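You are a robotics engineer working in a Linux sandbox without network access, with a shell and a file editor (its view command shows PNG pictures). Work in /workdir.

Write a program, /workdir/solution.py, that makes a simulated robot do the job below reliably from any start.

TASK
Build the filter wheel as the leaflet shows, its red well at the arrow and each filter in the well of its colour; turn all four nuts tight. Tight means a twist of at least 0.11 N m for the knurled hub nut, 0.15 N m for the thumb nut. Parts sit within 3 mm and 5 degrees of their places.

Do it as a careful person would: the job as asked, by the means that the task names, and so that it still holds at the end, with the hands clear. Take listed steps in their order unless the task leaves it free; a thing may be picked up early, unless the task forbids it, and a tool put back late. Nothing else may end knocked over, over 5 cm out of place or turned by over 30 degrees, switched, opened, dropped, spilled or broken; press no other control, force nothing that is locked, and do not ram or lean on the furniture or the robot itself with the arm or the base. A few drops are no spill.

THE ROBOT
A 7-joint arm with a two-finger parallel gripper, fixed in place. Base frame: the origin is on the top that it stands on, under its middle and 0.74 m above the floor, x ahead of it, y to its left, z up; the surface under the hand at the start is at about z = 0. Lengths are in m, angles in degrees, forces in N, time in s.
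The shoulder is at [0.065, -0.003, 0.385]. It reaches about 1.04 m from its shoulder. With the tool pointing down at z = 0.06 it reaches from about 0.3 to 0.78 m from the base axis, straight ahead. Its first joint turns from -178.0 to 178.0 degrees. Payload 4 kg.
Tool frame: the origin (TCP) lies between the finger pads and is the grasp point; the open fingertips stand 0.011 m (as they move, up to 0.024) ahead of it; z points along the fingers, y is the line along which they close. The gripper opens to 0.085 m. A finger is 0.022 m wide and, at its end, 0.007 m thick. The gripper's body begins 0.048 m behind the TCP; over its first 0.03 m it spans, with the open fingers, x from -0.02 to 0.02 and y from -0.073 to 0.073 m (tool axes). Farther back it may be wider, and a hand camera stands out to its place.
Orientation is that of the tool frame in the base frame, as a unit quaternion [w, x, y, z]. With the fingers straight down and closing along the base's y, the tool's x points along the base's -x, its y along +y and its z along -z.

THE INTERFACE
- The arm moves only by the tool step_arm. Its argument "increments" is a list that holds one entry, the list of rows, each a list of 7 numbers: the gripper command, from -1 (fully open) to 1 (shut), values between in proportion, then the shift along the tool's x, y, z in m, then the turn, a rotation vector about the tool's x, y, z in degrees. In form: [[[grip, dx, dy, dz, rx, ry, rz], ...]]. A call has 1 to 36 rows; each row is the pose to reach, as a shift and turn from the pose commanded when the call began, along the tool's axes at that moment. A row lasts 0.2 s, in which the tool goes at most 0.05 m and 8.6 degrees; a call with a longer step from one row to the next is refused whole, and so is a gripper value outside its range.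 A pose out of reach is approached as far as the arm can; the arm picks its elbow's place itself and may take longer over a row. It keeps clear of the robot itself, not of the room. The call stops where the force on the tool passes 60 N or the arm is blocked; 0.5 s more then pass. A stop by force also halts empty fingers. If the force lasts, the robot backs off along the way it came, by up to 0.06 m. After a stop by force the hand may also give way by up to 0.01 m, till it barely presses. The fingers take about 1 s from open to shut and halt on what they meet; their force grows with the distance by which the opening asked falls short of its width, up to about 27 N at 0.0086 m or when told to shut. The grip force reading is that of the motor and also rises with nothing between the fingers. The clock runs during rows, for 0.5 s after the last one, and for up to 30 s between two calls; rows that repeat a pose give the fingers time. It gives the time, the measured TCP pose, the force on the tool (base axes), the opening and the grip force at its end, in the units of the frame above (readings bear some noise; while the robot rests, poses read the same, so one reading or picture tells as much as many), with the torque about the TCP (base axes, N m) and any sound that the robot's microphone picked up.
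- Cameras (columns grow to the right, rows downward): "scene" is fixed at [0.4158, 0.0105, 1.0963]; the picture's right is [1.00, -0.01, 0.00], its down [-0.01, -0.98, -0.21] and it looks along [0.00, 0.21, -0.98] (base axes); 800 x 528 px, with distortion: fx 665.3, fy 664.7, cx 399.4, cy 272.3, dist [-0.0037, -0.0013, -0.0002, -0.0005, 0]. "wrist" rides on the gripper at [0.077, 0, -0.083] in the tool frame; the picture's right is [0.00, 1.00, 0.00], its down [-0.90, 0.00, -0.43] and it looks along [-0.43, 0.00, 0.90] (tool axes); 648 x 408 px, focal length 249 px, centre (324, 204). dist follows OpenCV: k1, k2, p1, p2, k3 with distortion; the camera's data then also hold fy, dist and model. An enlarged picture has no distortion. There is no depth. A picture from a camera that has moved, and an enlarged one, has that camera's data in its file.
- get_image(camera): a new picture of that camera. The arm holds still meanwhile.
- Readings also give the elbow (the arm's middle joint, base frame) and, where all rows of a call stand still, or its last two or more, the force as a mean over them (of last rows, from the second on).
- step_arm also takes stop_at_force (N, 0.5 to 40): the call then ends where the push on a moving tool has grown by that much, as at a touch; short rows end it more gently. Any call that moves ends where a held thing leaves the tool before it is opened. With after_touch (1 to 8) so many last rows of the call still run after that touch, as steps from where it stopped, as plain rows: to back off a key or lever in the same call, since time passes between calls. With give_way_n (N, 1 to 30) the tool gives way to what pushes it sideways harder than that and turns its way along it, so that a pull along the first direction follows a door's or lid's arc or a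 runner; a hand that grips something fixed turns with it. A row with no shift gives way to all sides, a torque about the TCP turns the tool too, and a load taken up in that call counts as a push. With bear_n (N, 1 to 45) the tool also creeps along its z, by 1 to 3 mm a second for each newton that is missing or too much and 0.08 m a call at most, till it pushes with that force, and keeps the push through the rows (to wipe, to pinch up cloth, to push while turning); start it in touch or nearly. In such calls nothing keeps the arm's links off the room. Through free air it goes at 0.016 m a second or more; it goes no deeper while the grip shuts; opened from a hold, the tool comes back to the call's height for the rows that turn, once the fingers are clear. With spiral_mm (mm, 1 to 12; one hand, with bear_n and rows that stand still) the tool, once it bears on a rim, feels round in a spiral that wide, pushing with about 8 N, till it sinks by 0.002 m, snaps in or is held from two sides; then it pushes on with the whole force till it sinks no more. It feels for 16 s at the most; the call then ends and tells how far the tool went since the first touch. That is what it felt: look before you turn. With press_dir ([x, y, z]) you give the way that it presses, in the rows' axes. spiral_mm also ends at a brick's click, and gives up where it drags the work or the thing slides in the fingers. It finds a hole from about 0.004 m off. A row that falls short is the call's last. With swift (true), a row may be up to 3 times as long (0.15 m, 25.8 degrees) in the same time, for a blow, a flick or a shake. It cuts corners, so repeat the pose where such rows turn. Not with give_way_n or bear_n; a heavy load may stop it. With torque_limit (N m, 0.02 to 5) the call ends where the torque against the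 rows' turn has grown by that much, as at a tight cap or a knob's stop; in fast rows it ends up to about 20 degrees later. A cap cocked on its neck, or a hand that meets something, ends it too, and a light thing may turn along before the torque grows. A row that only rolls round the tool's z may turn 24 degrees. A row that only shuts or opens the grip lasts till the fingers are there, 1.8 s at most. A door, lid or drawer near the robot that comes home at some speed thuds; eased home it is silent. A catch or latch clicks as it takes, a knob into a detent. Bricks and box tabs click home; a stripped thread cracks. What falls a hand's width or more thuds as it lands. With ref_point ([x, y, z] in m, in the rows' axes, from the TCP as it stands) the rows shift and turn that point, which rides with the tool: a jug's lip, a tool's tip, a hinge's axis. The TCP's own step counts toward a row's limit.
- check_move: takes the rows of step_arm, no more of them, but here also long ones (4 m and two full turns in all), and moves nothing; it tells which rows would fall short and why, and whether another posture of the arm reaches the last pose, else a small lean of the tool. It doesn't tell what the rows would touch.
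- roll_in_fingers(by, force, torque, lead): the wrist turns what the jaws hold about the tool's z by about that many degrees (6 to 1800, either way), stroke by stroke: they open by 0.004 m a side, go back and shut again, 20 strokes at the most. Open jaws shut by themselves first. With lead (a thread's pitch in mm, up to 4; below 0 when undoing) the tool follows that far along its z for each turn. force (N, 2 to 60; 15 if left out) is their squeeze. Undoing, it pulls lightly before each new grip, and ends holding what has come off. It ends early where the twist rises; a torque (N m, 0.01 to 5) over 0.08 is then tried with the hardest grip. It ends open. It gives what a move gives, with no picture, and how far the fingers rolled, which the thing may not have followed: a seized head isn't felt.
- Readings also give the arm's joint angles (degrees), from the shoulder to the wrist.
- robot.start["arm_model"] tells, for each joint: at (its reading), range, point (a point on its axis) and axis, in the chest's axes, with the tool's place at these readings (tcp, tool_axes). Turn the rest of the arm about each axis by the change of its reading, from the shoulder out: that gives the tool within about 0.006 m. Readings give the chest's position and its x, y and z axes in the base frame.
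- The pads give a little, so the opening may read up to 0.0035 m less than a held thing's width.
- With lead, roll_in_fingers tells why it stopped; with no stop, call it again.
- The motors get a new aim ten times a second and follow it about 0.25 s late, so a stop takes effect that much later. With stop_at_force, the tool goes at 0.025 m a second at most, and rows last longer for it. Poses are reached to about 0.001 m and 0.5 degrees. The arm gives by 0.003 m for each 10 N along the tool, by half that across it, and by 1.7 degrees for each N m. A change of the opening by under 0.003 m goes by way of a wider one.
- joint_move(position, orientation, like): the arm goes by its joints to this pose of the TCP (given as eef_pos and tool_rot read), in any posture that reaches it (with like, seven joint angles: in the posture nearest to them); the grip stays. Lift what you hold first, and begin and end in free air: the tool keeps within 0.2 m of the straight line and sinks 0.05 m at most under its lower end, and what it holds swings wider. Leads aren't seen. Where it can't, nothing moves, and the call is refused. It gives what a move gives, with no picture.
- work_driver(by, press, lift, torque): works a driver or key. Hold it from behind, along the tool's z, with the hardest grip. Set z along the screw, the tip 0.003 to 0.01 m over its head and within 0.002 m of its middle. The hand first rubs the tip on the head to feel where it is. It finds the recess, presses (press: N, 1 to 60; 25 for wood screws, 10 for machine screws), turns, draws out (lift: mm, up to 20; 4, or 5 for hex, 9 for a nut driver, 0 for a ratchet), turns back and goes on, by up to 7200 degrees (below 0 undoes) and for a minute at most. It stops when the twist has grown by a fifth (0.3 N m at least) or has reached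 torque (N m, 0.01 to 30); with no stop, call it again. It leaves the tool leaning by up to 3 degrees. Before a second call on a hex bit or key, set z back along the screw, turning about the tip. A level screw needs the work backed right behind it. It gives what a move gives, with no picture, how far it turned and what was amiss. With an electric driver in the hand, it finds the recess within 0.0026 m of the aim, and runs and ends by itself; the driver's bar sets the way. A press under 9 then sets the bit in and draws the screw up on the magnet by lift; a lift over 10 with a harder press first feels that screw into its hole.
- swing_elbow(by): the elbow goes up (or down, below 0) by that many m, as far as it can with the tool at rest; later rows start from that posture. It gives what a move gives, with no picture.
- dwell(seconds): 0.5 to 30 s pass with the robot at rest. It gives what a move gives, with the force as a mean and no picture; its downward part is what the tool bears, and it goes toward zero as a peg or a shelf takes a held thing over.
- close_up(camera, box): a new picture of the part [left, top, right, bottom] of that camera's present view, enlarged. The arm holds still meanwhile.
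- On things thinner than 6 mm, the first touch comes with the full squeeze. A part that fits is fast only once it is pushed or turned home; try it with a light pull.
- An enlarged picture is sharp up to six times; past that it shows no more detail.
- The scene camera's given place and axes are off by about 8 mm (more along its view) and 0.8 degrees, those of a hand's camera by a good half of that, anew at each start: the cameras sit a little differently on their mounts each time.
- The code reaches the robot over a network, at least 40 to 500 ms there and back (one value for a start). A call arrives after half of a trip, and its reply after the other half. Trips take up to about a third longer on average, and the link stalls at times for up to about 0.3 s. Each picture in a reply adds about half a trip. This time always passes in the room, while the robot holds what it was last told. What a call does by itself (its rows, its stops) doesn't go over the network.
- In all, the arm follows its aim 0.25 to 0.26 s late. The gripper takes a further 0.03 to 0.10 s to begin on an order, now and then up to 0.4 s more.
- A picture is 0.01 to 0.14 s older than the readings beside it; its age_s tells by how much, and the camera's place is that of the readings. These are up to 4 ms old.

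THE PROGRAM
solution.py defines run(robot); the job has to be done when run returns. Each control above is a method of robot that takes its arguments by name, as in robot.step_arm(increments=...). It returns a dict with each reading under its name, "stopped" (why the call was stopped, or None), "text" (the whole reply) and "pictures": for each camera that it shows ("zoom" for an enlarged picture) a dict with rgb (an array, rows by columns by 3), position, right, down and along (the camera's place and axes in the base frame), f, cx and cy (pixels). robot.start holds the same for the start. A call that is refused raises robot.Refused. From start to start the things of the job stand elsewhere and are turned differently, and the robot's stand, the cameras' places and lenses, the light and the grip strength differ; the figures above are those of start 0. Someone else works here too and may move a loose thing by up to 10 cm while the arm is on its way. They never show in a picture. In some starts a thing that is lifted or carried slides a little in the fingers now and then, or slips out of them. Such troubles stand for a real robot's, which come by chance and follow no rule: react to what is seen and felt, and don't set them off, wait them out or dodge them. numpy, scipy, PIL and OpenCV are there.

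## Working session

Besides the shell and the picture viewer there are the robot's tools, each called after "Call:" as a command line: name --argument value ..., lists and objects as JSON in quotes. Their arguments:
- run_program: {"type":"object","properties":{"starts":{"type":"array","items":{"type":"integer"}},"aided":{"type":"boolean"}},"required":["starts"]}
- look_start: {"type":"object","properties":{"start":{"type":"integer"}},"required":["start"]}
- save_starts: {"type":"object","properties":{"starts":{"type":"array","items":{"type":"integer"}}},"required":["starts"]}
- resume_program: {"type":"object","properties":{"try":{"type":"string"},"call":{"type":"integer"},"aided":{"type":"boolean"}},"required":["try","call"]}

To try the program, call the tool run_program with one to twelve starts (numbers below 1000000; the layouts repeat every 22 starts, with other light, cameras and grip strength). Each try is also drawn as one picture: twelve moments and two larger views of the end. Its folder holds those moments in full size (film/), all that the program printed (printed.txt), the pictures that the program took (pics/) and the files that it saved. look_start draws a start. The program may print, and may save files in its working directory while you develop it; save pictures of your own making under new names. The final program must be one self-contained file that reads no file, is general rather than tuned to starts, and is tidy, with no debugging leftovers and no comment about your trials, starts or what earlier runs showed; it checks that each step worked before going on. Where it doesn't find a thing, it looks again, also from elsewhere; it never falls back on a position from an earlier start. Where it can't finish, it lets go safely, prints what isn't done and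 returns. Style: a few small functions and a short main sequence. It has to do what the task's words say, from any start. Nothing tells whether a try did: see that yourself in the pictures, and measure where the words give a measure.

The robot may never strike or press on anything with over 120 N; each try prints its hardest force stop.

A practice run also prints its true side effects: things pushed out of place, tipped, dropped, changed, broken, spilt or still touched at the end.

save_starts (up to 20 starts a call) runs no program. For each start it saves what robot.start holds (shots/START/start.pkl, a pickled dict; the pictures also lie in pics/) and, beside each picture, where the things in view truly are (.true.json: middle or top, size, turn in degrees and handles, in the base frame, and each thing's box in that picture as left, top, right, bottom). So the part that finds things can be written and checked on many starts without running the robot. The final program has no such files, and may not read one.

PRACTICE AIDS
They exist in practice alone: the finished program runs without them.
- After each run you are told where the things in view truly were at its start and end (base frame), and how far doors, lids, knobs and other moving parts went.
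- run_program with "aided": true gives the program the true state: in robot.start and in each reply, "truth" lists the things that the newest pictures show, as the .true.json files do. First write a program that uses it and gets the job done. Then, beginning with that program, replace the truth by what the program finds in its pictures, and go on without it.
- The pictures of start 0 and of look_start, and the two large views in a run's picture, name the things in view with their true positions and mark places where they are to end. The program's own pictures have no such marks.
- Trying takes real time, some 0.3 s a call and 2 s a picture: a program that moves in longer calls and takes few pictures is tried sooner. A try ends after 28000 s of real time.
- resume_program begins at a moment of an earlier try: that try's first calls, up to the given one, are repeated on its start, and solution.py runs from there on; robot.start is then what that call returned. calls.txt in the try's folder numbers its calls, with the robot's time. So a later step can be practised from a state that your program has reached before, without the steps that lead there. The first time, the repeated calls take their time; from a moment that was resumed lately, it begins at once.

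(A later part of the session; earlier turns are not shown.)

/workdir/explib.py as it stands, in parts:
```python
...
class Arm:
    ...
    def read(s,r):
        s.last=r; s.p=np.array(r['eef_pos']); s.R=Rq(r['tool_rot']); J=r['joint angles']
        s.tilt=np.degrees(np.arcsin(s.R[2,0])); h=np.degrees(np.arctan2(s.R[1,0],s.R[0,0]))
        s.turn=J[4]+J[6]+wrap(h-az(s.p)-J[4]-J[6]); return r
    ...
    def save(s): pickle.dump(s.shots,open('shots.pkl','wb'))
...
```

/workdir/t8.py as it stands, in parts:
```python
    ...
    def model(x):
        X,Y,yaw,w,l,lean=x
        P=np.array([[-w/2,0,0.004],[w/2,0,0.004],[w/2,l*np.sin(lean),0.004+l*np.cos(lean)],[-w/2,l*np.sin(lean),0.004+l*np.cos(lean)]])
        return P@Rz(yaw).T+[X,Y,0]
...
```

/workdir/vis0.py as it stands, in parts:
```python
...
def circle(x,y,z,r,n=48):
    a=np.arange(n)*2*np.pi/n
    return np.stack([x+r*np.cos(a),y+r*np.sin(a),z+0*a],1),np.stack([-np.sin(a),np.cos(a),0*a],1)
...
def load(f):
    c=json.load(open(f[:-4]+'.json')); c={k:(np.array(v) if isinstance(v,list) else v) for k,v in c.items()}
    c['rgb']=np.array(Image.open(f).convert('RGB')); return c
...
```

```bash
mkdir -p /workdir/src; cd /workdir; cat > src/a_model.py <<'E'
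"""Builds the filter wheel model: finds the parts, stacks them as the leaflet shows, tightens the nuts.

Lengths are in metres and angles in degrees unless a name says otherwise.
"""
from dataclasses import dataclass

import cv2
import numpy as np
from scipy import ndimage
from scipy.optimize import least_squares
from scipy.spatial.transform import Rotation

MM = 0.001
UP = np.array([0.0, 0.0, 1.0])


# ------------------------------------------------------------------ the kit

@dataclass(frozen=True)
class Kind:
    """Shape of a kind of part, in mm."""
    radius: float       # of its footprint
    height: float
    rings: tuple        # (radius, height) of the round edges seen from above
    face: tuple         # (radius, height) at which its colour shows
    colours: tuple


CELL_COLOURS = ('green', 'yellow', 'red', 'white', 'purple', 'blue')
KINDS = {
    'bush': Kind(11, 12, ((10.7, 12), (7.0, 12)), (9, 12), ('orange', 'yellow')),
    'wheel': Kind(64, 18, ((64, 9), (12.8, 18)), (24, 9), ('black',)),
    'cell': Kind(14, 15, ((13.8, 15), (11.2, 15)), (12.5, 15), CELL_COLOURS),
    'disc': Kind(33, 12.5, ((33, 2.5), (12.6, 12.5), (6.5, 12.5)), (9.5, 12.5), ('white',)),
    'hub nut': Kind(13, 12, ((12.6, 12), (3.7, 12)), (9, 12), ('red',)),
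    'spacer': Kind(8, 37.4, ((7.7, 37.4), (3.8, 37.4)), (6, 37.4), ('white',)),
    'cover': Kind(21, 18, ((21, 18), (16, 18)), (18.5, 18), ('black',)),
    'thumb nut': Kind(11.5, 13, ((11.2, 13), (3.7, 13)), (9, 13), ('yellow', 'orange', 'white')),
}

# The base's frame has its origin under the spindle, and the arrow on its -y axis.
BASE_TOP = 15.7 * MM
BASE_HALF = np.array([94.4, 93.0]) * MM
BASE_MIDDLE = np.array([0, 1.6, 0]) * MM
SENSOR = np.array([0, -44, 15.7]) * MM
POSTS = np.array([[0, 78, 0], [-75, -55, 0], [75, -55, 0]]) * MM
WELL_ANGLES = {'red': -90, 'yellow': -30, 'green': 30, 'blue': 90, 'purple': 150, 'white': 210}
WELL_CIRCLE = 44 * MM
BOARD_WIDTH, BOARD_LENGTH, BOARD_LEAN = 0.412, 0.296, 30.7


# ------------------------------------------------------------------ geometry

def wrap(angle):
    return (angle + 180) % 360 - 180


def unit(angle):
    """Level unit vectors at these headings."""
    a = np.radians(angle)
    return np.stack([np.cos(a), np.sin(a), 0 * a], -1)


def bearing(vector):
    return np.degrees(np.arctan2(vector[1], vector[0]))


def apart(a, b):
    """Distance on the table."""
    return np.linalg.norm(np.asarray(a)[..., :2] - np.asarray(b)[..., :2], axis=-1)


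def turned(vectors, yaw):
    yaw = np.asarray(yaw, float)[..., None] if np.ndim(yaw) else yaw
    v = np.asarray(vectors, float)
    return v[..., :1] * unit(yaw) + v[..., 1:2] * unit(yaw + 90) + v[..., 2:] * UP


def placed(points, pose):
    """Points of a thing's own frame at the pose (x, y, yaw), or at each of many poses."""
    pose = np.asarray(pose, float)
    origin = pose * [1, 1, 0]
    return turned(points, pose[..., 2]) + (origin[:, None] if pose.ndim > 1 else origin)


def ring(centre, radius, count=40):
    """A level circle as an edge: its points and its direction at each."""
    angles = np.arange(count) * 360 / count
    return np.stack([np.asarray(centre) + radius * unit(angles), unit(angles + 90)])


def line(a, b, count=24):
    a, b = np.asarray(a, float), np.asarray(b, float)
    return np.stack([np.linspace(a, b, count), np.tile((b - a) / np.linalg.norm(b - a), (count, 1))])


def joined(edges):
    return np.concatenate(list(edges), 1)


def edges_at(edges, pose):
    return placed(edges[0], pose), turned(edges[1], np.asarray(pose)[..., 2])


def best_of(score, *ranges):
    """Grid search: the best combination of values from the ranges, and its score."""
    grid = np.stack(np.meshgrid(*ranges, indexing='ij'), -1).reshape(-1, len(ranges))
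    scores = np.concatenate([score(chunk) for chunk in np.array_split(grid, len(grid) // 2000 + 1)])
    return grid[np.argmax(scores)], scores.max()


def span(middle, half, step):
    count = round(half / step)
    return middle + step * np.arange(-count, count + 1)

E
cat > src/b_vision.py <<'E'

# ------------------------------------------------------------------ pictures

class Picture:
    """An undistorted picture and the pose of its camera."""

    def __init__(self, raw, position, mount=np.zeros(6)):
        self.rgb = raw['rgb'].astype(np.float32)
        self.focal, self.centre = raw['f'], np.array([raw['cx'], raw['cy']]) - 0.5
        axes = np.stack([raw['right'], raw['down'], raw['along']], 1)
        self.given = np.array(position, float), Rotation.from_matrix(axes).as_matrix()
        self.tensor = None
        self.correct(mount)

    def correct(self, mount):
        """Applies the camera's mounting error: a shift and a turn (radians) in its own axes."""
        position, axes = self.given
        self.position = position + axes @ mount[:3]
        self.axes = axes @ Rotation.from_rotvec(mount[3:6]).as_matrix()

    def project(self, points):
        local = (points - self.position) @ self.axes
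        return local[..., :2] / np.maximum(local[..., 2:], 1e-3) * self.focal + self.centre

    def on_level(self, pixels, z):
        rays = np.insert((np.asarray(pixels) - self.centre) / self.focal, 2, 1, -1) @ self.axes.T
        return self.position + rays * (z - self.position[2]) / np.minimum(rays[..., 2:], -0.1)

    def shows(self, points, border=3):
        pixels = self.project(points)
        return np.all((pixels > border) & (pixels < np.array(self.rgb.shape[1::-1]) - border), -1)

    def sample(self, points, image=None):
        return lookup(self.rgb if image is None else image, self.project(points))

    def pixel_size(self, point):
        return np.linalg.norm(point - self.position) / self.focal

    def normals(self, points, directions):
        step = self.project(points + 0.1 * MM * directions) - self.project(points)
        step /= np.linalg.norm(step, axis=-1, keepdims=True) + 1e-12
        return step[..., ::-1] * [1, -1]

    def edge_score(self, points, directions):
        """From 0 to 1: how well the picture's edges follow these ones."""
        if self.tensor is None:
            self.tensor = edge_tensor(self.rgb, 1.0)
        n, t = self.normals(points, directions), self.sample(points, self.tensor)
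        agree = t[..., 0] * (n[..., 0] ** 2 - n[..., 1] ** 2) + t[..., 1] * 2 * n[..., 0] * n[..., 1]
        return agree.mean(-1)

    def nearest_edges(self, points, directions, reach):
        """The strongest edge within reach of each point: its pixel, its normal and a weight."""
        pixels, normals = self.project(points), self.normals(points, directions)
        size = self.pixel_size(points.mean(0))
        offsets = span(0, max(2, reach / size) + 1, 0.25)
        across = pixels[:, None] + offsets[:, None] * normals[:, None]
        along = normals[:, None, ::-1] * [1, -1]
        profile = np.mean([lookup(self.rgb, across + k * along) for k in (-1, 0, 1)], 0)
        slope = np.linalg.norm(ndimage.gaussian_filter1d(profile, 3, axis=1, order=1), axis=2) * 4
        peak = slope.argmax(1)
        found = (peak > 3) & (peak < len(offsets) - 4) & (slope.max(1) > 2.5) & self.shows(points)
        return pixels + offsets[peak, None] * normals, normals, found * size / MM


def lookup(image, pixels):
    """The image's values at these pixels, 0 outside it."""
    flat = np.clip(pixels.reshape(-1, 2), -9, 9999).astype(np.float32)
    padded = np.resize(flat, (len(flat) // 1024 + 1, 1024, 2))
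    values = cv2.remap(image, padded, None, cv2.INTER_LINEAR)
    return values.reshape((-1,) + image.shape[2:])[:len(flat)].reshape(pixels.shape[:-1] + image.shape[2:])


def edge_tensor(rgb, blur):
    """Cosine and sine of twice each pixel's edge normal, faded out where the contrast is faint."""
    image = cv2.GaussianBlur(np.log(rgb + 40), (0, 0), blur)
    gx, gy = cv2.Sobel(image, -1, 1, 0) / 8, cv2.Sobel(image, -1, 0, 1) / 8
    xx, xy, yy = (gx * gx).sum(2), (gx * gy).sum(2), (gy * gy).sum(2)
    return np.dstack([xx - yy, 2 * xy]) / (xx + yy + 0.02 ** 2)[..., None]


def fit(pictures, model, guess, scale, reaches):
    """Refines the parameters of model(parameters, picture) -> edges till these lie on the pictures' edges."""
    values = np.array(guess, float)
    for reach in reaches:
        seen = [picture.nearest_edges(*model(values, picture), reach) for picture in pictures]

        def misses(trial):
            parts = []
            for picture, (pixels, normals, weights) in zip(pictures, seen):
                points = model(trial, picture)[0]
                parts.append(((picture.project(points) - pixels) * normals).sum(1) * weights)
            return np.concatenate(parts + [0.02 * (trial - guess) / scale])

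        result = least_squares(misses, values, loss='cauchy', f_scale=reach / MM / 4, x_scale=scale, max_nfev=15)
        values = result.x
    used = np.concatenate([weights for _, _, weights in seen]) > 0
    return values, np.mean(used & (np.abs(result.fun[:len(used)]) < 0.5))


# ------------------------------------------------------------------ finding things

@dataclass(eq=False)
class Thing:
    kind: str
    pose: np.ndarray    # x, y, yaw
    colour: str
    score: float


def colour_name(samples, table):
    """Names the colour of a face from its samples, balanced against the table's grey."""
    shade = np.median(samples.reshape(-1, 3), 0) / np.maximum(table, 1)
    hue, saturation, value = cv2.cvtColor(np.float32([[shade]]), cv2.COLOR_RGB2HSV)[0, 0]
    if saturation < 0.3 or value < 0.25:
        return 'black' if value < 0.5 else 'white'
    names = ('red', 'orange', 'yellow', 'green', 'blue', 'purple', 'red')
    return names[np.searchsorted([15, 35, 80, 180, 250, 325], hue)]


def table_colour(picture, point):
    around = joined(ring(point * [1, 1, 0], radius) for radius in (0.025, 0.05, 0.08, 0.11))[0]
    samples = picture.sample(around[picture.shows(around)])
    grey = samples[np.ptp(samples, axis=1) < 0.3 * samples.max(1, initial=1)]
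    bright = grey[grey.sum(1) >= np.median(grey.sum(1))] if len(grey) else np.full((1, 3), 170.0)
    return np.median(bright, 0)


def ring_kernels(radius, step):
    """Two kernels that sum an edge tensor round a circle."""
    offsets = span(0, radius + 3 * step, step)
    x, y = np.meshgrid(offsets, offsets)
    weight = np.exp(-0.5 * ((np.hypot(x, y) - radius) / (0.6 * step)) ** 2)
    angle = 2 * np.arctan2(y, x)
    return np.float32([np.cos(angle), np.sin(angle)]) * weight / weight.sum()


def part_edges(kind):
    return joined(ring(UP * z * MM, radius * MM) for radius, z in KINDS[kind].rings)


def find_round_parts(picture, middle, half, step=0.8 * MM):
    """All that looks like a part within a square of the table."""
    corners = picture.on_level(np.array([[0, 0], [0, 1], [1, 0], [1, 1]]) * picture.rgb.shape[1::-1], 0.01)
    low = np.maximum(corners.min(0)[:2], middle[:2] - half)
    high = np.minimum(corners.max(0)[:2], middle[:2] + half)
    if np.any(high - low < 0.03):
        return []
    x, y = np.meshgrid(np.arange(low[0], high[0], step), np.arange(low[1], high[1], step))
    smooth = cv2.GaussianBlur(picture.rgb, (0, 0), 0.4 * step / picture.pixel_size(corners.mean(0)))
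    tensors, things = {}, []
    for name, kind in KINDS.items():
        score = 0
        for radius, z in kind.rings:
            if z not in tensors:
                tensors[z] = edge_tensor(picture.sample(np.dstack([x, y, 0 * x + z * MM]), smooth), 0.6)
            for plane, kernel in zip(cv2.split(tensors[z]), ring_kernels(radius * MM, step)):
                score = score + cv2.filter2D(plane, -1, kernel, borderType=cv2.BORDER_CONSTANT) / len(kind.rings)
        peaks = (score > 0.25) & (score == cv2.dilate(score, np.ones((15, 15))))
        for point, value in zip(np.stack([x[peaks], y[peaks], 0 * x[peaks]], 1), score[peaks]):
            face = ring(point + UP * kind.face[1] * MM, kind.face[0] * MM)[0]
            if picture.shows(face).all():
                colour = colour_name(picture.sample(face), table_colour(picture, point))
                if colour in kind.colours:
                    things.append(Thing(name, point, colour, value))
    return things


def distinct(things):
    """Keeps the best reading of each spot."""
    kept = []
    for thing in sorted(things, key=lambda t: -t.score):
        if all(apart(thing.pose, k.pose) > 0.8 * MM * max(KINDS[k.kind].radius, KINDS[thing.kind].radius) for k in kept):
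            kept.append(thing)
    return kept

E
cat > dev.py <<'E'
import pickle,glob,time,sys,os
exec(''.join(open(f).read() for f in sorted(glob.glob('/workdir/src/[ab]_*.py'))))
np.set_printoptions(precision=4,suppress=True,linewidth=200)
def Rq(q): return Rotation.from_quat([q[1],q[2],q[3],q[0]]).as_matrix()
def pic(s,m=np.zeros(6)):
    if s['tag'] in('tile','scene2'): return Picture(s,s['position'])
    return Picture(s,np.array(s['eef'])+Rq(s['rot'])@[0.0769,0,-0.083],m)
NAME={'bronze bush':'bush','filter wheel':'wheel','filter cell':'cell','clamp disc':'disc','knurled hub nut':'hub nut','spacer sleeve':'spacer','wheel cover':'cover','thumb nut':'thumb nut','wheel base':'base'}
def truths(S):
    out=[]
    for t in S[0]['all']:
        c=np.array(t['centre']); k=NAME[t['name']]
        if k=='cover': c=c+turned([0,-0.009,0],t['yaw'])
        if k=='base': c=c+turned([0,-0.0016,0],t['yaw'])
        if not any(k==o[0] and apart(c,o[1])<0.005 for o in out): out.append((k,np.array([c[0],c[1],t['yaw']])))
    return out
RUNS=sorted(glob.glob('/workdir/runs/00[89]_*/shots.pkl'))
E
cat > e1.py <<'E'
exec(open('dev.py').read())
for f in RUNS:
    S=pickle.load(open(f,'rb')); T=truths(S); B=[t[1] for t in T if t[0]=='base'][0]
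    t0=time.time(); L=[]
    for s in S:
        if s['tag']=='tile': L+=find_round_parts(pic(s),B,0.65)
    L=distinct(L); dt=time.time()-t0
    msg=[]; used=set()
    for k,p in T:
        if k=='base': continue
        m=[l for l in L if l.kind==k and apart(l.pose,p)<0.035]
        if m: used.add(m[0]); msg.append(f'{k[:2]}{m[0].colour[0] if k=="cell" else ""}{m[0].score*100:.0f}')
        else: msg.append(f'[{k}?{[(l.kind,round(l.score,2)) for l in L if apart(l.pose,p)<0.025][:2]}]')
    print(f[-17:-10],f'{dt:.1f}s',' '.join(sorted(msg)))
    print('     FP',len(L)-len(used),' '.join(f'{l.kind[:2]}{l.colour[0]}{l.score*100:.0f}' for l in L if l not in used and l.score>0.33))
E
python3 e1.py
```

```text
start44 25.1s [hub nut?[('cell', np.float32(0.92))]] [spacer?[('cell', np.float32(0.38))]] [spacer?[]] [wheel?[('cell', np.float32(0.77)), ('spacer', np.float32(0.53))]] bu96 ceb97 ceg97 cep97 cer97 cew97 cey98 co89 di81 sp80 th94 th94 th97
     FP 273 spw93 cer92 ceb83 cew77 spw77 spw71 thw68 cew66 thy66 cew65 thw63 cew62 buo62 spw62 thw61 spw60 spw59 thw57 thw57 spw57 cew57 spw57 spw55 spw54 thw54 thw53 spw53 spw53 spw53 spw53 thw52 spw52 thw52 thw51 thw51 spw50 spw49 spw49 spw49 thw49 spw49 spw49 cew48 spw48 spw47 thw47 spw47 spw47 spw47 tho47 hur47 thw45 cew45 spw45 spw45 thw45 cew45 spw44 spw44 thw44 thw44 cew44 thw44 thw44 thw44 cew44 spw44 cew44 thw43 spw43 thw43 cew43 thw43 spw43 spw43 cew42 spw42 thw42 spw42 spw42 spw42 cew42 cew42 cew41 spw41 spw41 thw41 thw41 thw40 thw40 cew40 spw40 spw40 spw39 spw39 spw39 thw39 cew39 cew38 ceb38 cew38 spw38 spw38 thw38 spw38 ceb38 cew37 spw37 spw37 thw37 ceb37 thw37 spw37 spw37 spw37 ceb36 thw36 spw36 spw36 ceb35 spw35 thw35 cew35 thw35 cew35 ceb34 thw34 thw34 spw34 spw34 cew33 spw33 thw33 ceb33 thw33 thw33
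start45 18.9s [cell?[]] [spacer?[]] [wheel?[('cell', np.float32(0.52)), ('spacer', np.float32(0.51))]] bu86 ceg90 cep97 cer97 cew38 cew98 co82 di77 hu90 sp73 sp78 th92 th94
     FP 251 thy93 spw71 cew70 spw68 buy64 spw62 thw61 thw59 thw57 thw57 spw57 spw56 buo56 cew56 spw55 cew54 thw54 spw54 spw52 spw52 cew52 spw51 thw51 spw51 thw51 cew50 thw50 cer50 thw49 spw49 cew49 thw48 spw48 spw48 spw48 spw47 thw47 cew47 spw47 spw47 spw47 cew47 thw46 spw46 thw46 thw44 spw44 thw44 thw44 cew43 spw43 cew43 thw43 thw43 spw43 thw43 thw43 spw43 spw43 spw43 spw43 thw42 cew42 thw42 spw42 cew42 spw41 spw41 thw41 thw40 cew40 spw40 cew40 spw40 spw40 thw40 thw40 thw39 spw39 cew39 cew39 thw39 ceb39 cob39 thw39 spw38 spw38 spw38 spw38 cew38 thw38 thw37 thw37 thw37 spw37 spw37 spw37 cew36 cew36 spw36 spw36 spw36 cob36 spw36 ceb36 thw36 spw36 thw36 spw35 ceb35 thw35 thw35 spw35 cew35 spw35 thw35 ceb35 spw35 cew35 thw35 cew35 spw34 thw34 ceb34 thw34 thw34 spw34 thw34 spw34 cob33 cew33 thw33 cew33 spw33 ceb33 spw33 thw33
start46 20.5s [disc?[('cell', np.float32(0.27))]] bu84 ceb97 ceg95 cep97 cer96 cew96 cey93 co75 hu94 sp25 sp74 sp81 th95 wh92
     FP 159 thy95 thy94 ceb85 spw75 cew70 cew66 buy65 cew65 thw60 thw57 thw57 thw56 spw54 thw53 cew52 spw51 spw51 spw50 thw50 thw49 spw49 thw49 thw49 spw48 spw47 thw46 thw45 spw45 spw45 thw45 spw45 spw45 spw45 spw44 spw44 spw44 thw44 thw44 cew44 thw43 spw42 spw42 spw42 cew41 thw41 thw41 spw40 spw39 spw38 spw38 thw38 ceb37 ceb37 thw37 spw37 thw37 spw37 thw37 spw36 thw36 thw35 spw35 ceb35 thw35 thw35 thw35 ceb35 spw35 spw35 spw34 cew34 spw34 spw34 thw33 ceb33 spw33
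start47 18.3s bu88 ceb96 ceg94 cep93 cer92 cew96 cey95 co75 di89 hu96 sp80 sp88 sp92 th95 th96 wh94
     FP 222 thy97 spw92 ceb88 cew77 spw75 buy69 spw66 thw65 cew64 spw61 buo61 cew59 thw57 thw57 spw57 spw56 spw55 spw55 spw54 spw54 cew54 buo53 cew52 thw52 thw52 thw52 thw52 spw50 spw49 spw49 spw49 spw49 thw48 cew48 spw48 hur48 spw48 spw47 thw47 thw46 thw46 thw46 spw46 cew46 spw45 spw45 spw45 spw44 spw44 thw44 cew44 spw43 thw43 thw43 spw43 thw43 thw43 cew43 thw43 spw42 thw42 spw42 spw42 spw42 cew42 spw42 cew41 spw41 spw41 thw40 spw40 spw40 cew40 spw40 thw39 thw39 spw39 spw39 spw39 thw39 spw38 spw38 spw38 spw38 thw38 spw38 spw38 thw38 ceb37 ceb37 ceb37 spw37 thw37 ceb37 cew37 spw37 spw37 spw36 spw36 spw36 ceb36 cew36 thw36 spw35 spw35 thw35 thw35 thw35 spw35 thw35 ceb35 cew35 thw35 ceb35 thw35 thw35 cew34 thw34 cew34 thw34 thw33 thw33 spw33Traceback (most recent call last):
  File "/workdir/e1.py", line 3, in <module>
    S=pickle.load(open(f,'rb')); T=truths(S); B=[t[1] for t in T if t[0]=='base'][0]
                                   ~~~~~~^^^
  File "<string>", line 12, in truths
KeyError: 'leaflet'
```

```bash
cd /workdir; python3 - <<'E'
s=open('src/b_vision.py').read()
a=s.index('def part_edges(kind):')
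s=s[:a]+'''def well_place(colour):
    return WELL_CIRCLE * unit(WELL_ANGLES[colour])


def part_edges(kind):
    """The edges that a part shows from any side, in its own frame."""
    edges = [ring(UP * z * MM, radius * MM) for radius, z in KINDS[kind].rings]
    if kind == 'wheel':
        edges += [ring(well_place(colour) + UP * 9.3 * MM, 19.3 * MM, 24) for colour in WELL_ANGLES]
    if kind == 'cover':
        edges += [ring(SENSOR * [1, 1, 0] + UP * 12 * MM, radius * MM) for radius in (16, 12.5)]
    return joined(edges)


def flank_edges(picture, point, radius, height):
    """The two sides of an upright cylinder as this picture sees them."""
    across = radius * unit(bearing(picture.position - point) + 90)
    return joined(line(point + side, point + side + UP * height, 12) for side in (across, -across))


def wheel_yaw(picture, point, z=9.3 * MM):
    """The wheel's yaw, from the colours of the rings round its wells."""
    tints = {'red': (2, -1, -1), 'yellow': (1, 1, -2), 'green': (-1, 2, -1), 'blue': (-1.5, -0.5, 2), 'purple': (1, -2, 1)}
    points = joined(ring(well_place(colour) + UP * z, 17.4 * MM, 16) for colour in tints)[0]
    wanted = np.repeat(list(tints.values()), 16, 0)
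    return best_of(lambda poses: (picture.sample(placed(points, poses)) * wanted).sum((1, 2)),
                   [point[0]], [point[1]], np.arange(-180, 180, 1.5))[0][2]


def examine(picture, name, point, score):
    """Checks a ring pattern against the rest of that kind's looks. Gives the Thing, or None."""
    kind, pose = KINDS[name], point.copy()
    face = ring(point + UP * kind.face[1] * MM, kind.face[0] * MM)[0]
    if not picture.shows(face).all():
        return None
    table = table_colour(picture, point)
    colour = colour_name(picture.sample(face), table)
    if colour not in kind.colours:
        return None
    if name == 'wheel':
        pose[2] = wheel_yaw(picture, point)
    if name in ('wheel', 'cover'):
        yaws = span(pose[2], 3 if name == 'wheel' else 180, 1)
        pose, score = best_of(lambda poses: picture.edge_score(*edges_at(part_edges(name), poses)),
                              [point[0]], [point[1]], yaws)
    if name == 'spacer':
        score = 0.7 * score + 0.3 * picture.edge_score(*flank_edges(picture, point, 8 * MM, 30 * MM))
    if name == 'thumb nut' and colour == 'white':
        rim = ring(point + UP * 9 * MM, 11.5 * MM)[0]
        rim = rim[np.argsort(apart(rim, picture.position))[:10]]
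        if colour_name(picture.sample(rim), table) not in ('yellow', 'orange'):
            return None
    return Thing(name, pose, colour, float(score))


def find_parts(picture, middle, half, names=tuple(KINDS), step=1.0 * MM):
    """All that looks like a part of these kinds within a square of the table."""
    corners = picture.on_level(np.array([[0, 0], [0, 1], [1, 0], [1, 1]]) * picture.rgb.shape[1::-1], 0.01)
    low = np.maximum(corners.min(0)[:2], middle[:2] - half)
    high = np.minimum(corners.max(0)[:2], middle[:2] + half)
    if np.any(high - low < 0.03):
        return []
    x, y = np.meshgrid(np.arange(low[0], high[0], step), np.arange(low[1], high[1], step))
    ground = np.dstack([x, y, 0 * x])
    smooth = cv2.GaussianBlur(picture.rgb, (0, 0), 0.4 * step / picture.pixel_size(ground.mean((0, 1))))
    tensors, things = {}, []
    for name in names:
        rings, score = KINDS[name].rings, 0
        for radius, z in rings:
            if z not in tensors:
                tensors[z] = edge_tensor(picture.sample(ground + UP * z * MM, smooth), 0.6)
            for plane, kernel in zip(cv2.split(tensors[z]), ring_kernels(radius * MM, step)):
                score = score + cv2.filter2D(plane, -1, kernel, borderType=cv2.BORDER_CONSTANT) / len(rings)
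        peaks = (score > 0.4) & (score == cv2.dilate(score, np.ones((15, 15))))
        things += [examine(picture, name, point, value) for point, value in zip(ground[peaks], score[peaks])]
    return [thing for thing in things if thing and thing.score > 0.45]


def distinct(things):
    """Keeps the best reading of each spot; a large part wins over the rings that it bears."""
    kept = []
    for thing in sorted(things, key=lambda t: -t.score - 0.3 * (t.kind in ('wheel', 'cover') and t.score > 0.6)):
        if all(apart(thing.pose, other.pose) > 0.9 * MM * (KINDS[other.kind].radius + 8) for other in kept):
            kept.append(thing)
    return kept


def base_edges(picture, pose):
    """The sensor's rim and the top edges of the plate, but for those whose side faces the camera."""
    eye = turned(picture.position - pose * [1, 1, 0], -pose[2]) - BASE_MIDDLE
    edges = [ring(SENSOR, 11.9 * MM)]
    for axis in (0, 1):
        for sign in (-1, 1):
            if sign * eye[axis] < BASE_HALF[axis]:
                middle = BASE_MIDDLE + UP * BASE_TOP + sign * BASE_HALF[axis] * np.eye(3)[axis]
                edges.append(line(middle - 0.08 * np.eye(3)[1 - axis], middle + 0.08 * np.eye(3)[1 - axis], 30))
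    return joined(edges)


def blueness(picture):
    red, green, blue = cv2.split(picture.rgb)
    return (blue - red) / (blue + red + 30)


def find_base(picture, middle, half, step=2 * MM):
    """The base's pose from its blue plate and dark sensor, or None."""
    x, y = np.meshgrid(span(middle[0], half, step), span(middle[1], half, step))
    blue = blueness(picture)
    mask = np.uint8(picture.sample(np.dstack([x, y, 0 * x + BASE_TOP]), blue) > 0.38)
    for outline in cv2.findContours(mask, cv2.RETR_EXTERNAL, cv2.CHAIN_APPROX_NONE)[0]:
        (column, row), sides, angle = cv2.minAreaRect(outline)
        if all(abs(side * step - 0.192) < 0.016 for side in sides):
            centre = np.array([x[0, 0] + column * step, y[0, 0] + row * step, 0])
            poses = np.array([centre - turned(BASE_MIDDLE, yaw) + UP * yaw for yaw in wrap(angle + np.arange(4) * 90)])
            sensor = picture.sample(placed(ring(SENSOR, 7 * MM)[0], poses), blue).mean(1)
            if np.sort(sensor)[0] < 0.7 * np.sort(sensor)[2]:
                return poses[np.argmin(sensor)]
    return None


def on_board(across, up):
    """Points of the leaflet's board, in a frame at the middle of its foot with y to the back."""
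    across, up = np.broadcast_arrays(across, up)
    lean = np.radians(BOARD_LEAN)
    return np.stack([across, up * np.sin(lean), up * np.cos(lean) + 4 * MM], -1).reshape(-1, 3)


def find_leaflet(picture, base):
    """The pose of the leaflet's board: a printed rectangle with plain surroundings, facing the base."""
    grey = np.log(picture.rgb.min(2) + 40)
    busy = cv2.GaussianBlur(np.float32(cv2.morphologyEx(grey, cv2.MORPH_GRADIENT, np.ones((3, 3))) > 0.2), (0, 0), 2)
    half = BOARD_WIDTH / 2
    inside = on_board(*np.meshgrid(np.linspace(0.02 - half, half - 0.02, 13), np.linspace(0.02, 0.26, 9)))
    around = np.concatenate([on_board(np.linspace(-half, half, 20), -0.02)]
                            + [on_board(side * (half + 0.02), np.linspace(0, 0.28, 10)) for side in (-1, 1)])

    def poses_of(grid):
        return base * [1, 1, 0] + grid[:, :1] * unit(grid[:, 2]) + grid[:, 1:2] * unit(grid[:, 2] + 90) + grid[:, 2:] * UP

    def printed(grid):
        poses = poses_of(grid)
        return picture.sample(placed(inside, poses), busy).mean(1) - picture.sample(placed(around, poses), busy).mean(1)

    rough = poses_of(best_of(printed, span(0, 0.24, 0.02), span(0.3, 0.18, 0.015), np.arange(-180, 180, 5))[0][None])[0]
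    outline = joined([line(*on_board([-half, half], 0), 40)]
                     + [line(*on_board(across, [0, 0.27]), 16) for across in (-half, half)])
    return best_of(lambda poses: picture.edge_score(*edges_at(outline, poses)),
                   span(rough[0], 0.03, 2 * MM), span(rough[1], 0.03, 2 * MM), span(rough[2], 7, 0.7))

'''
open('src/b_vision.py','w').write(s)
E
sed -i "s/'wheel base':'base'/'wheel base':'base','leaflet':'leaflet'/" dev.py
cat > e2.py <<'E'
exec(open('dev.py').read())
import json
from PIL import Image
im=Image.new('RGB',(400*5,264*8))
for i in range(40):
    s=pickle.load(open(f'shots/{i}/start.pkl','rb'))['pictures']['scene']; p=Picture(s,s['position'])
    T=json.load(open(f'shots/{i}/pics/000_scene.true.json'))['things']
    tb=[t for t in T if t['name']=='wheel base'][0]
    t0=time.time(); b=find_base(p,np.array([.4,.2]),0.7); 
    B=np.array([*tb['centre'][:2],tb['yaw']])
    l,sc=find_leaflet(p,B)
    print(i,None if b is None else (b-B)*[1e3,1e3,1],l,round(sc,2),round(time.time()-t0,1),[(t['centre'],t['yaw'],t['size']) for t in T if t['name']=='leaflet'])
    r=s['rgb'].copy(); h=BOARD_WIDTH/2
    cv2.polylines(r,[np.int32(p.project(placed(on_board([-h,h,h,-h],[0,0,.296,.296]),l)))],True,(255,0,255),2)
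    im.paste(Image.fromarray(r).resize((400,264),Image.LANCZOS),(i%5*400,i//5*264))
im.crop((0,0,2000,264*5)).save('v/a.png')
E
python3 e2.py
```

```text
0 [-4.3842 -2.5217 -1.3322] [ 0.337  0.514 -1.4  ] 0.74 2.5 []
1 [28.6984 16.6705 -0.1691] [  0.5746   0.0638 -55.    ] 0.35 2.3 []
2 [-5.8856 15.5106  0.029 ] [  0.5505   0.2013 -43.6   ] 0.72 2.2 []
3 [-4.4 12.  -1. ] [ 0.3083  0.4843 -1.3   ] 0.8 2.1 []
4 [-2.  10.4  0. ] [ 0.422  0.524 -1.4  ] 0.8 2.1 []
5 [11.3475 -9.865  -0.9144] [ 0.284  0.502 -0.7  ] 0.86 2.2 []
6 [  2.9999 -21.6001   0.    ] [ 0.39   0.494 -0.7  ] 0.79 2.2 []
7 [  1.9155 -22.7789  -0.4896] [ 0.436  0.44  -0.7  ] 0.77 2.2 []
8 [22.2595 -1.7451  0.2026] [ 0.43   0.464 -0.7  ] 0.87 2.4 []
9 [-3.1541  6.5854  0.4502] [0.3282 0.4528 2.2   ] 0.69 2.3 []
10 [-3.6637  9.9253  0.0251] [  0.6591   0.0835 -44.4   ] 0.76 2.4 []
11 [-12.3419   7.2599  -0.0906] [  0.6388   0.0869 -37.    ] 0.57 2.3 []
12 [-6.1939 14.6953 -0.1935] [ 0.371  0.527 -0.7  ] 0.8 2.2 []
13 [ 21.3335 -12.6707   0.5074] [0.468 0.501 2.8  ] 0.85 2.2 []
14 [-13.7191  -3.9455 -90.1458] [0.4195 0.5054 1.3   ] 0.7 2.3 []
15 [ 1.2941 -8.6525  0.7636] [  0.5843   0.1378 -45.6   ] 0.83 2.2 []
16 [-12.4007  -6.6823   0.9415] [0.4183 0.5072 0.6   ] 0.81 2.2 []
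17 [-1.8382 -4.0324 -0.3099] [ 0.364  0.465 -0.7  ] 0.8 2.2 []
18 [12.3154 -7.6296 -0.337 ] [  0.5909   0.1369 -45.7   ] 0.78 2.1 []
19 None [0.351 0.504 0.7  ] 0.78 2.3 []
20 [-3.   4.4  0. ] [0.4025 0.5294 0.1   ] 0.75 2.2 []
21 [10.   5.4  0. ] [0.4684 0.4719 0.6   ] 0.7 2.2 []
22 [ 11.9999 -20.6001   0.    ] [0.346  0.4963 1.5   ] 0.77 2.1 []
23 [  2.6872 -14.6058  -0.8476] [  0.6267   0.089  -46.5   ] 0.89 2.2 []
24 [-8.2006 -4.7517 -0.4321] [  0.552    0.1666 -44.3   ] 0.84 2.1 []
25 [0.1262 4.3362 0.273 ] [0.3235 0.4475 8.    ] 0.33 2.2 []
26 [-1.0001 18.3999  0.    ] [  0.3742   0.4785 -22.9   ] 0.25 2.1 []
27 [12.6217  6.594  -0.6677] [0.284 0.521 0.   ] 0.79 2.2 []
28 None [0.3896 0.5245 0.8   ] 0.79 2.1 []
29 [ 4.18   12.8561  0.4089] [0.4378 0.4788 0.6   ] 0.75 2.2 []
30 [-11.8578 -14.3733  -1.2838] [ 0.404  0.451 -2.8  ] 0.74 2.1 []
31 [-3.4461 -2.5097  1.0454] [0.321 0.453 0.7  ] 0.86 2.1 []
32 [  7.7531 -30.3486  -0.6026] [  0.6638   0.0414 -44.9   ] 0.88 2.1 []
33 [-0.1905  8.4949  0.6847] [  0.6459   0.0955 -42.1   ] 0.78 2.1 []
34 [ -1.4002 -22.0112  -0.0416] [0.3752 0.4891 0.1   ] 0.84 2.0 []
35 [13.9999  5.3999 -1.    ] [0.474 0.52  0.7  ] 0.77 2.2 []
36 [ 17.8568 -19.1478   0.0251] [ 0.453  0.495 -0.7  ] 0.86 2.0 []
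37 [-6.5795 -9.8855 -0.7948] [  0.5767   0.1283 -46.3   ] 0.87 2.1 []
38 [-15.0977  11.8413  -0.1815] [ 0.4038  0.5164 -8.    ] 0.45 2.0 []
39 [10.6843 -0.5038 -1.0948] [ 0.388  0.465 -0.7  ] 0.91 2.1 []
```

```bash
cd /workdir; cat > e2.py <<'E'
exec(open('dev.py').read())
import json
from PIL import Image
L=[int(a) for a in sys.argv[1:]]
im=Image.new('RGB',(500*4,330*((len(L)+3)//4)))
for k,i in enumerate(L):
    s=pickle.load(open(f'shots/{i}/start.pkl','rb'))['pictures']['scene']; p=Picture(s,s['position'])
    T=json.load(open(f'shots/{i}/pics/000_scene.true.json'))['things']
    tb=[t for t in T if t['name']=='wheel base'][0]
    B=np.array([*tb['centre'][:2],tb['yaw']])
    l,sc=find_leaflet(p,B)
    grey = np.log(p.rgb.min(2) + 40)
    busy = cv2.GaussianBlur(np.float32(cv2.morphologyEx(grey, cv2.MORPH_GRADIENT, np.ones((3, 3))) > 0.2), (0, 0), 2)
    r=s['rgb'].copy(); r[...,1]=np.clip(r[...,1]*.6+busy*150,0,255); h=BOARD_WIDTH/2
    cv2.polylines(r,[np.int32(p.project(placed(on_board([-h,h,h,-h],[0,0,.296,.296]),l)))],True,(255,0,0),2)
    im.paste(Image.fromarray(r).resize((500,330),Image.LANCZOS),(k%4*500,k//4*330))
im.save('v/a.png')
E
python3 e2.py 1 11 25 26 38 28 9 14
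```

```text
(no output)
```

View /workdir/v/a.png

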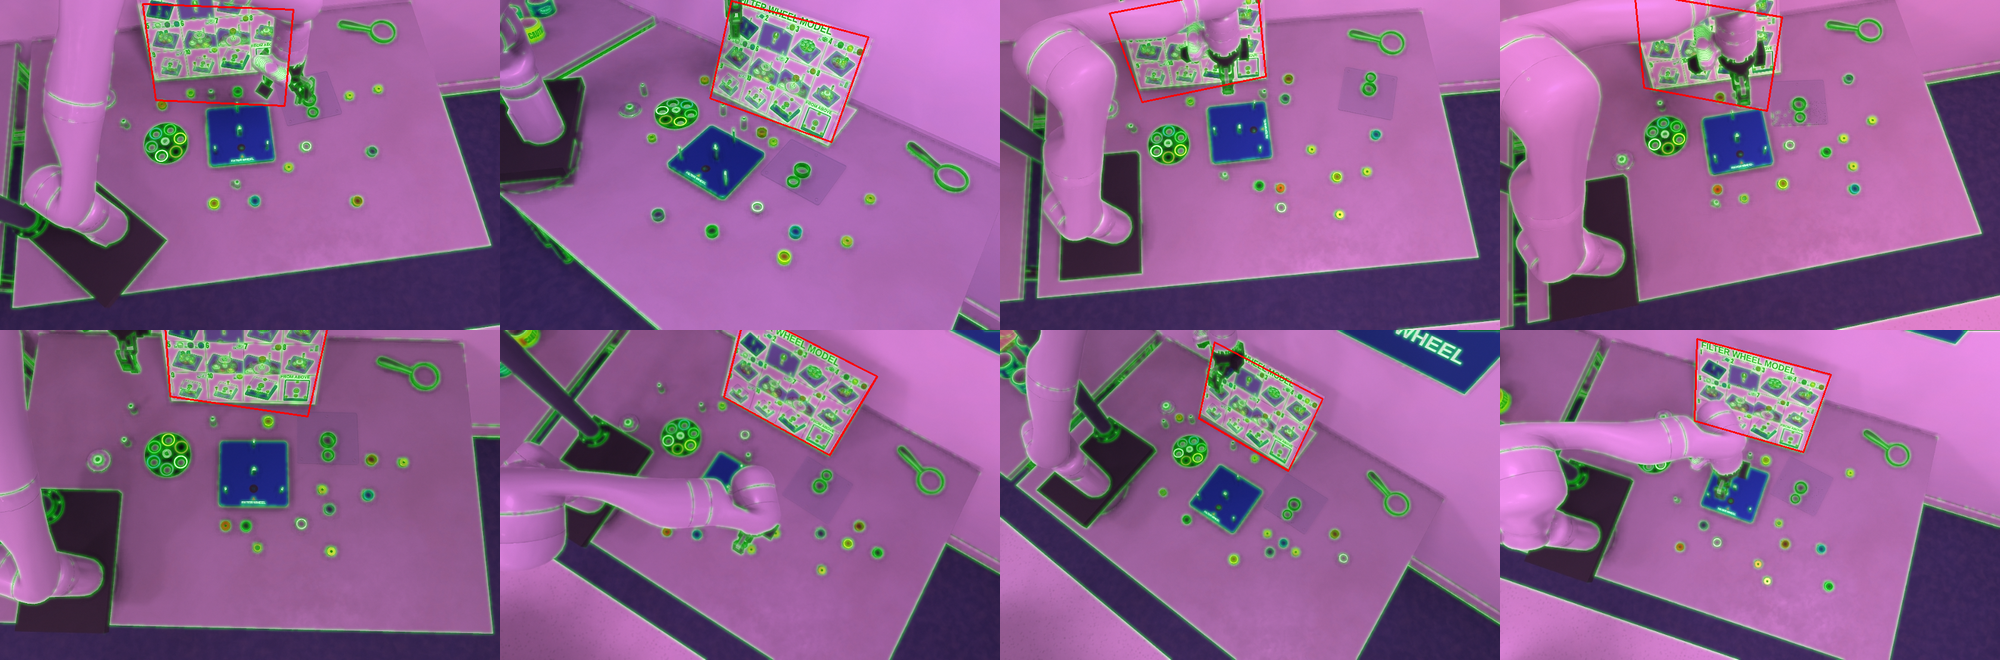

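```bash
cd /workdir; python3 - <<'E'
s=open('src/b_vision.py').read()
s=s.replace("span(rough[0], 0.03, 2 * MM), span(rough[1], 0.03, 2 * MM), span(rough[2], 7, 0.7))","span(rough[0], 0.05, 3 * MM), span(rough[1], 0.05, 3 * MM), span(rough[2], 15, 0.8))")
s+='''
def behind_board(picture, leaflet, point):
    """Whether the line of sight to a point of the table passes through the leaflet."""
    half = BOARD_WIDTH / 2 + 0.005
    corners = placed(on_board([-half, half, half, -half], [0, 0, BOARD_LENGTH, BOARD_LENGTH]), leaflet)
    shadow = picture.position + (corners - picture.position) * picture.position[2] / np.maximum(
        picture.position[2] - corners[:, 2:], 0.01)
    return cv2.pointPolygonTest(np.float32(shadow[:, :2]), tuple(point[:2].tolist()), False) > 0


def calibrate(pictures, base):
    """The hand camera's mounting error and the base's pose, from several views of the base."""
    def model(values, picture):
        picture.correct(values[:6])
        return edges_at(base_edges(picture, base), values[6:])

    values, agreement = fit(pictures, model, np.r_[np.zeros(6), base], np.r_[[MM] * 8, 0.3],
                            np.array([14, 10, 6, 3, 1.5, 0.8, 0.5]) * MM)
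    return values[:6], values[6:], agreement

'''
open('src/b_vision.py','w').write(s)
E
grep -ho '"name": "wheel base[^}]*' shots/*/pics/000_scene.true.json | grep -o 'foot_top_z": [^]]*' | sort | uniq -c
cat > e3.py <<'E'
exec(open('dev.py').read())
cal={}
for f in RUNS:
    S=pickle.load(open(f,'rb')); T=truths(S); B=[t[1] for t in T if t[0]=='base'][0]
    P=[pic(s) for s in S if s['tag']=='cal']
    t0=time.time(); bs=[find_base(p,B,0.25) for p in P]
    b=[b for b in bs if b is not None]
    m,b2,ag=calibrate(P,b[0])
    cal[f]=m
    s2=pic([s for s in S if s['tag']=='scene2'][0]); l,sc=find_leaflet(s2,B)
    print(f[-17:-10],len(b),np.round(m*1e3,1),np.round((b2-B)*[1e3,1e3,1],2),round(ag,2),f'{time.time()-t0:.1f}',l,round(sc,2),[p for k,p in T if k=='leaflet'])
pickle.dump(cal,open('cal.pkl','wb'))
E
python3 e3.py
```

```text
     40 foot_top_z": [0.0, 0.069
start44 4 [ 1.2  3.1 -2.2 -9.3 -7.9 -4.2] [-0.29 -0.45 -0.21] 0.87 5.9 [  0.4411   0.5506 -77.8   ] 0.26 []
start45 5 [-0.4 -2.7  3.6 -5.  -9.   5.2] [ 0.67 -0.08 -0.23] 0.86 6.0 [  0.6068   0.131  -48.2   ] 0.42 []Traceback (most recent call last):
  File "/workdir/e3.py", line 8, in <module>
    m,b2,ag=calibrate(P,b[0])
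            ~~~~~~~~~^^^^^^^^
  File "<string>", line 418, in calibrate
  File "<string>", line 210, in fit
    return func(*args, **kwargs)
    result = trf(vector_fun.fun, vector_fun.jac, x0, f0, J0, lb, ub, ftol, xtol,
                 gtol, max_nfev, x_scale, loss_function, tr_solver,
                 tr_options.copy(), verbose, callback=callback_wrapped)
    return trf_no_bounds(
        fun, jac, x0, f0, J0, ftol, xtol, gtol, max_nfev, x_scale,
        loss_function, tr_solver, tr_options, verbose, callback=callback)
    f_new = fun(x_new)
    self._update_fun()
    ~~~~~~~~~~~~~~~~^^
    self.f = self.fun_wrapped(xp_copy(self.x))
             ~~~~~~~~~~~~~~~~^^^^^^^^^^^^^^^^^
    return np.atleast_1d(self.fun(x))
                         ~~~~~~~~^^^
    return self.f(x, *self.args, **self.kwargs)
           ~~~~~~^^^^^^^^^^^^^^^^^^^^^^^^^^^^^^
  File "<string>", line 207, in misses
ValueError: operands could not be broadcast together with shapes (100,2) (130,2) 
```

```bash
cd /workdir; python3 - <<'E'
s=open('src/b_vision.py').read()
s=s.replace('''    def model(values, picture):
        picture.correct(values[:6])
        return edges_at(base_edges(picture, base), values[6:])
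''','''    edges = {picture: base_edges(picture, base) for picture in pictures}

    def model(values, picture):
        picture.correct(values[:6])
        return edges_at(edges[picture], values[6:])
''')
open('src/b_vision.py','w').write(s)
E
sed -i '/s2=pic/d; s/,l,round(sc,2),.*$/)/' e3.py; python3 e3.py
cat > e1.py <<'E'
exec(open('dev.py').read())
for f in RUNS:
    S=pickle.load(open(f,'rb')); T=truths(S); B=[t[1] for t in T if t[0]=='base'][0]
    from PIL import Image; import json
    c=json.load(open(f[:-9]+'pics/000_scene.json')); c['rgb']=np.array(Image.open(f[:-9]+'pics/000_scene.png').convert('RGB'))
    p0=Picture(c,c['position']); lf,sc=find_leaflet(p0,B); b=find_base(p0,B,0.3); b=B if b is None else b
    t0=time.time(); L=[]
    for s in S:
        if s['tag']=='tile': L+=find_parts(pic(s),B,0.65)
    L=[l for l in distinct(L) if not behind_board(p0,lf,l.pose) and np.abs(turned(l.pose*[1,1,0]-b*[1,1,0],-b[2])).max()>0.1]; dt=time.time()-t0
    msg=[]; used=set()
    for k,p in T:
        if k in('base','leaflet'): continue
        m=[l for l in L if l.kind==k and apart(l.pose-(b-B),p)<0.03]
        if m: used.add(m[0]); msg.append(f'{k[:2]}{m[0].colour[0] if k=="cell" else ""}{m[0].score*100:.0f}'+(f'({wrap(m[0].pose[2]-p[2]):.0f})' if k in('wheel','cover') else ''))
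        else: msg.append(f'[{k}?{[(l.kind,round(l.score,2)) for l in L if apart(l.pose,p)<0.025][:2]}]')
    print(f[-17:-10],f'{dt:.1f}s lf{sc:.2f}',' '.join(sorted(msg)),'  FP',len(L)-len(used),' '.join(f'{l.kind[:2]}{l.colour[0]}{l.score*100:.0f}' for l in L if l not in used and l.score>0.5))
E
python3 e1.py
```

```text
start44 4 [ 1.2  3.1 -2.2 -9.3 -7.9 -4.2] [-0.29 -0.45 -0.21] 0.87 1.0
start45 5 [-0.4 -2.7  3.6 -5.  -9.   5.2] [ 0.67 -0.08 -0.23] 0.86 1.0
start46 5 [  0.8  -7.  -10.9   1.1   1.7  -4.1] [0.78 0.26 0.25] 0.87 1.2
start47 5 [-0.6 -1.6 10.1 -5.3 -2.6 -5.1] [0.04 0.09 0.2 ] 0.86 0.9
start48 5 [ 2.4  1.6  3.9 -0.6 -5.6 -1.7] [0.19 0.46 0.1 ] 0.87 1.0
start49 5 [ -2.   -3.1   5.2 -15.2   4.3   2. ] [ 0.37  0.26 -0.29] 0.79 0.8
start50 5 [  3.4   3.3  -2.5  -3.    8.2 -16.3] [0.49 0.02 0.43] 0.78 1.0
start44 17.4s lf0.74 [hub nut?[('cell', 0.94)]] [spacer?[]] [spacer?[]] [thumb nut?[('cell', 0.95)]] [wheel?[('cover', 0.68)]] bu96 ceb98 ceg97 cep97 cer98 cew95 cey97 co94(0) di83 sp79 th95 th96   FP 6 cob68 cew95 cer94 diw56 diw54
start45 13.2s lf0.82 [cell?[]] [cell?[]] [spacer?[]] bu86 ceg90 cep97 cer98 cew97 co87(0) di78 hu91 sp75 sp79 th93 th94 wh57(0)   FP 1 thy94
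start46 15.1s lf0.54 [disc?[]] [hub nut?[('cell', 0.94)]] [spacer?[]] bu85 ceb97 ceg97 cep97 cer97 cew95 cey93 co80(0) sp77 sp77 th96 wh96(0)   FP 4 thy95 thy95 cer94
start47 13.8s lf0.78 [bush?[('cell', 0.92)]] ceb96 ceg96 cep93 cer93 cew96 cey96 co78(0) di91 hu97 sp76 sp77 sp79 th96 th96 wh98(0)   FP 2 thy96 cew92
start48 9.8s lf0.84 bu96 ceb98 ceg97 cep95 cer95 cew98 cey99 co88(1) di88 hu97 sp69 sp73 sp81 th96 th97 th98 wh94(0)   FP 0 
start49 11.3s lf0.83 [disc?[]] [spacer?[]] bu65 ceb91 ceg92 cep81 cer89 cew95 cey91 co64(-1) hu88 sp72 sp76 th85 wh61(-0)   FP 8 thy90 thy89 tho75 cer62 cer61 cep58 cew57
start50 14.7s lf0.66 [bush?[]] [thumb nut?[('cell', 0.92)]] [thumb nut?[('cell', 0.93)]] ceb92 ceg96 cep95 cer94 cew95 cey96 co82(1) di72 hu90 sp66 sp67 sp75 wh88(2)   FP 5 cew93 cew93 cew92 cew57Traceback (most recent call last):
  File "/workdir/e3.py", line 4, in <module>
    S=pickle.load(open(f,'rb')); T=truths(S); B=[t[1] for t in T if t[0]=='base'][0]
                                   ~~~~~~^^^
  File "<string>", line 12, in truths
KeyError: 'magnifying glass'
Traceback (most recent call last):
  File "/workdir/e1.py", line 3, in <module>
    S=pickle.load(open(f,'rb')); T=truths(S); B=[t[1] for t in T if t[0]=='base'][0]
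                                   ~~~~~~^^^
  File "<string>", line 12, in truths
KeyError: 'magnifying glass'
```

```bash
cd /workdir; sed -i "s/'leaflet':'leaflet'/'leaflet':'leaflet','magnifying glass':'leaflet'/" dev.py; python3 - <<'E'
s=open('src/b_vision.py').read()
s=s.replace('''    return np.dstack([xx - yy, 2 * xy]) / (xx + yy + 0.02 ** 2)[..., None]''','''    return np.dstack([xx - yy, 2 * xy]) / (cv2.dilate(xx + yy, np.ones((3, 3))) * 0.8 + 0.02 ** 2)[..., None]''')
s=s.replace('''    if name == 'spacer':
''','''    if name == 'cell':
        score -= 0.4 * max(0, *(picture.edge_score(*ring(point + UP * 12 * MM, bore * MM)) for bore in (3.7, 7)))
    if name == 'spacer':
''')
s=s.replace("peaks = (score > 0.4)","peaks = (score > 0.3)").replace("thing.score > 0.45]","thing.score > 0.33]").replace("t.score > 0.6))","t.score > 0.45))")
open('src/b_vision.py','w').write(s)
E
sed -i 's/l.score>0.5)/l.score>0.38)/' e1.py; python3 e3.py | tail -9; python3 e1.py
```

```text
start51 5 [  1.2  -0.7 -10.9  -4.7  10.3  -9.9] [-1.12 -0.21  0.36] 0.82 0.7
start53 5 [ 1.7 -1.7  1.4 -5.6  0.3  9.8] [-0.31  0.46 -0.41] 0.81 0.8
start55 5 [-1.9 -2.6 -7.9 -2.   5.8 -7.7] [-0.22 -0.33  0.2 ] 0.9 0.9
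start56 5 [ 3.7 -3.3  0.6  0.6 -8.   1.3] [-0.24 -0.21  0.74] 0.88 0.9
start57 5 [-2.7  0.5 -2.5 -5.  -9.6 -4.2] [-0.24 -0.03  0.02] 0.82 1.0
start59 5 [ 2.8 -3.7  3.4  3.3  8.6  3. ] [-0.3   0.23  0.34] 0.82 1.2
start62 5 [ 2.7 -0.6 -2.9 -3.4  6.6 -8.6] [-0.22 -0.12  0.78] 0.83 0.8
start63 5 [-0.4  2.3  5.6 -2.7 -6.9 -1.6] [ 0.26  0.34 -0.26] 0.88 0.6
start64 5 [-1.5 -3.7 -5.9  2.3  2.9 -2.4] [-0.41  0.38  0.1 ] 0.77 0.7
start44 14.6s lf0.66 [spacer?[]] [spacer?[]] bu83 ceb92 ceg83 cep87 cer80 cew82 cey83 co75(-1) di71 hu72 sp58 th80 th85 th87 wh56(0)   FP 2 
start45 10.4s lf0.76 [cell?[]] [cell?[]] [spacer?[]] bu67 ceg69 cep86 cer82 cew86 co65(-1) di65 hu68 sp65 sp65 th81 th82 wh58(0)   FP 1 thy84
start46 12.0s lf0.51 [disc?[]] [spacer?[]] bu57 ceb81 ceg67 cep77 cer77 cew82 cey81 co56(1) hu76 sp57 sp63 th89 wh87(0)   FP 2 thy89 thy87
start47 10.7s lf0.76 bu69 ceb84 ceg71 cep76 cer76 cew83 cey76 co59(0) di80 hu81 sp59 sp64 sp65 th77 th88 wh90(0)   FP 1 thy88
start48 9.0s lf0.79 bu90 ceb92 ceg85 cep84 cer77 cew87 cey95 co68(1) di75 hu85 sp62 sp62 sp71 th85 th87 th90 wh79(1)   FP 1 
start49 11.3s lf0.76 [disc?[]] [spacer?[]] [wheel?[]] bu48 ceb74 ceg72 cep43 cer52 cew76 cey73 co58(-2) hu66 sp49 sp62 th62   FP 4 thy69 thy65 buo42 cew41
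start50 12.0s lf0.67 bu41 ceb67 ceg86 cep88 cer66 cew75 cey86 co83(2) di55 hu69 sp46 sp50 sp50 th72 th82 wh60(1)   FP 2 thy72
start51 8.9s lf0.86 [disc?[]] bu79 ceb88 ceg75 cep81 cer81 cew76 cey81 co67(0) hu77 sp63 sp63 sp63 th82 th84 th85 wh94(-0)   FP 1 spw39
start53 13.1s lf0.80 bu53 ceb81 ceg63 cep80 cer71 cew84 cey76 co68(-1) di65 hu63 sp53 sp54 sp58 th76 wh90(-0)   FP 2 thy73 thy60
start55 10.6s lf0.78 [bush?[]] [disc?[]] ceb89 ceg80 cep85 cer72 cew85 cey79 co70(0) hu75 sp50 sp56 sp60 th87 th90 wh93(0)   FP 3 thy81
start56 15.5s lf0.78 bu56 ceb81 ceg61 cep81 cer51 cew57 cey67 co63(-1) di64 hu56 sp50 sp50 sp66 th70 wh86(0)   FP 2 thy75 thy71
start57 16.4s lf0.78 bu80 ceb84 ceg72 cep84 cer77 cew84 cey68 co78(-2) di69 hu73 sp54 sp58 sp64 th75 th78 th87 wh83(-0)   FP 2 
start59 7.8s lf0.77 bu85 ceb86 ceg76 cep82 cer80 cew81 cey81 co68(0) di69 hu79 sp37 sp60 sp62 th86 wh91(-0)   FP 2 thy87 thy80
start62 14.3s lf0.79 [disc?[]] bu61 ceb69 ceg84 cep65 cer61 cew82 cey86 co69(-1) hu60 sp47 sp60 sp63 th71 th74 th78 wh94(0)   FP 0 
start63 12.0s lf0.77 bu64 ceb86 ceg68 cep84 cer78 cew79 cey82 co64(0) di72 hu65 sp57 sp58 sp63 th69 th72 th79 wh94(0)   FP 0 
start64 16.9s lf0.72 bu90 ceb88 ceg74 cep86 cer77 cew82 cey88 co64(2) di77 hu74 sp47 sp49 sp56 th78 wh81(2)   FP 3 thy92 thy84
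```

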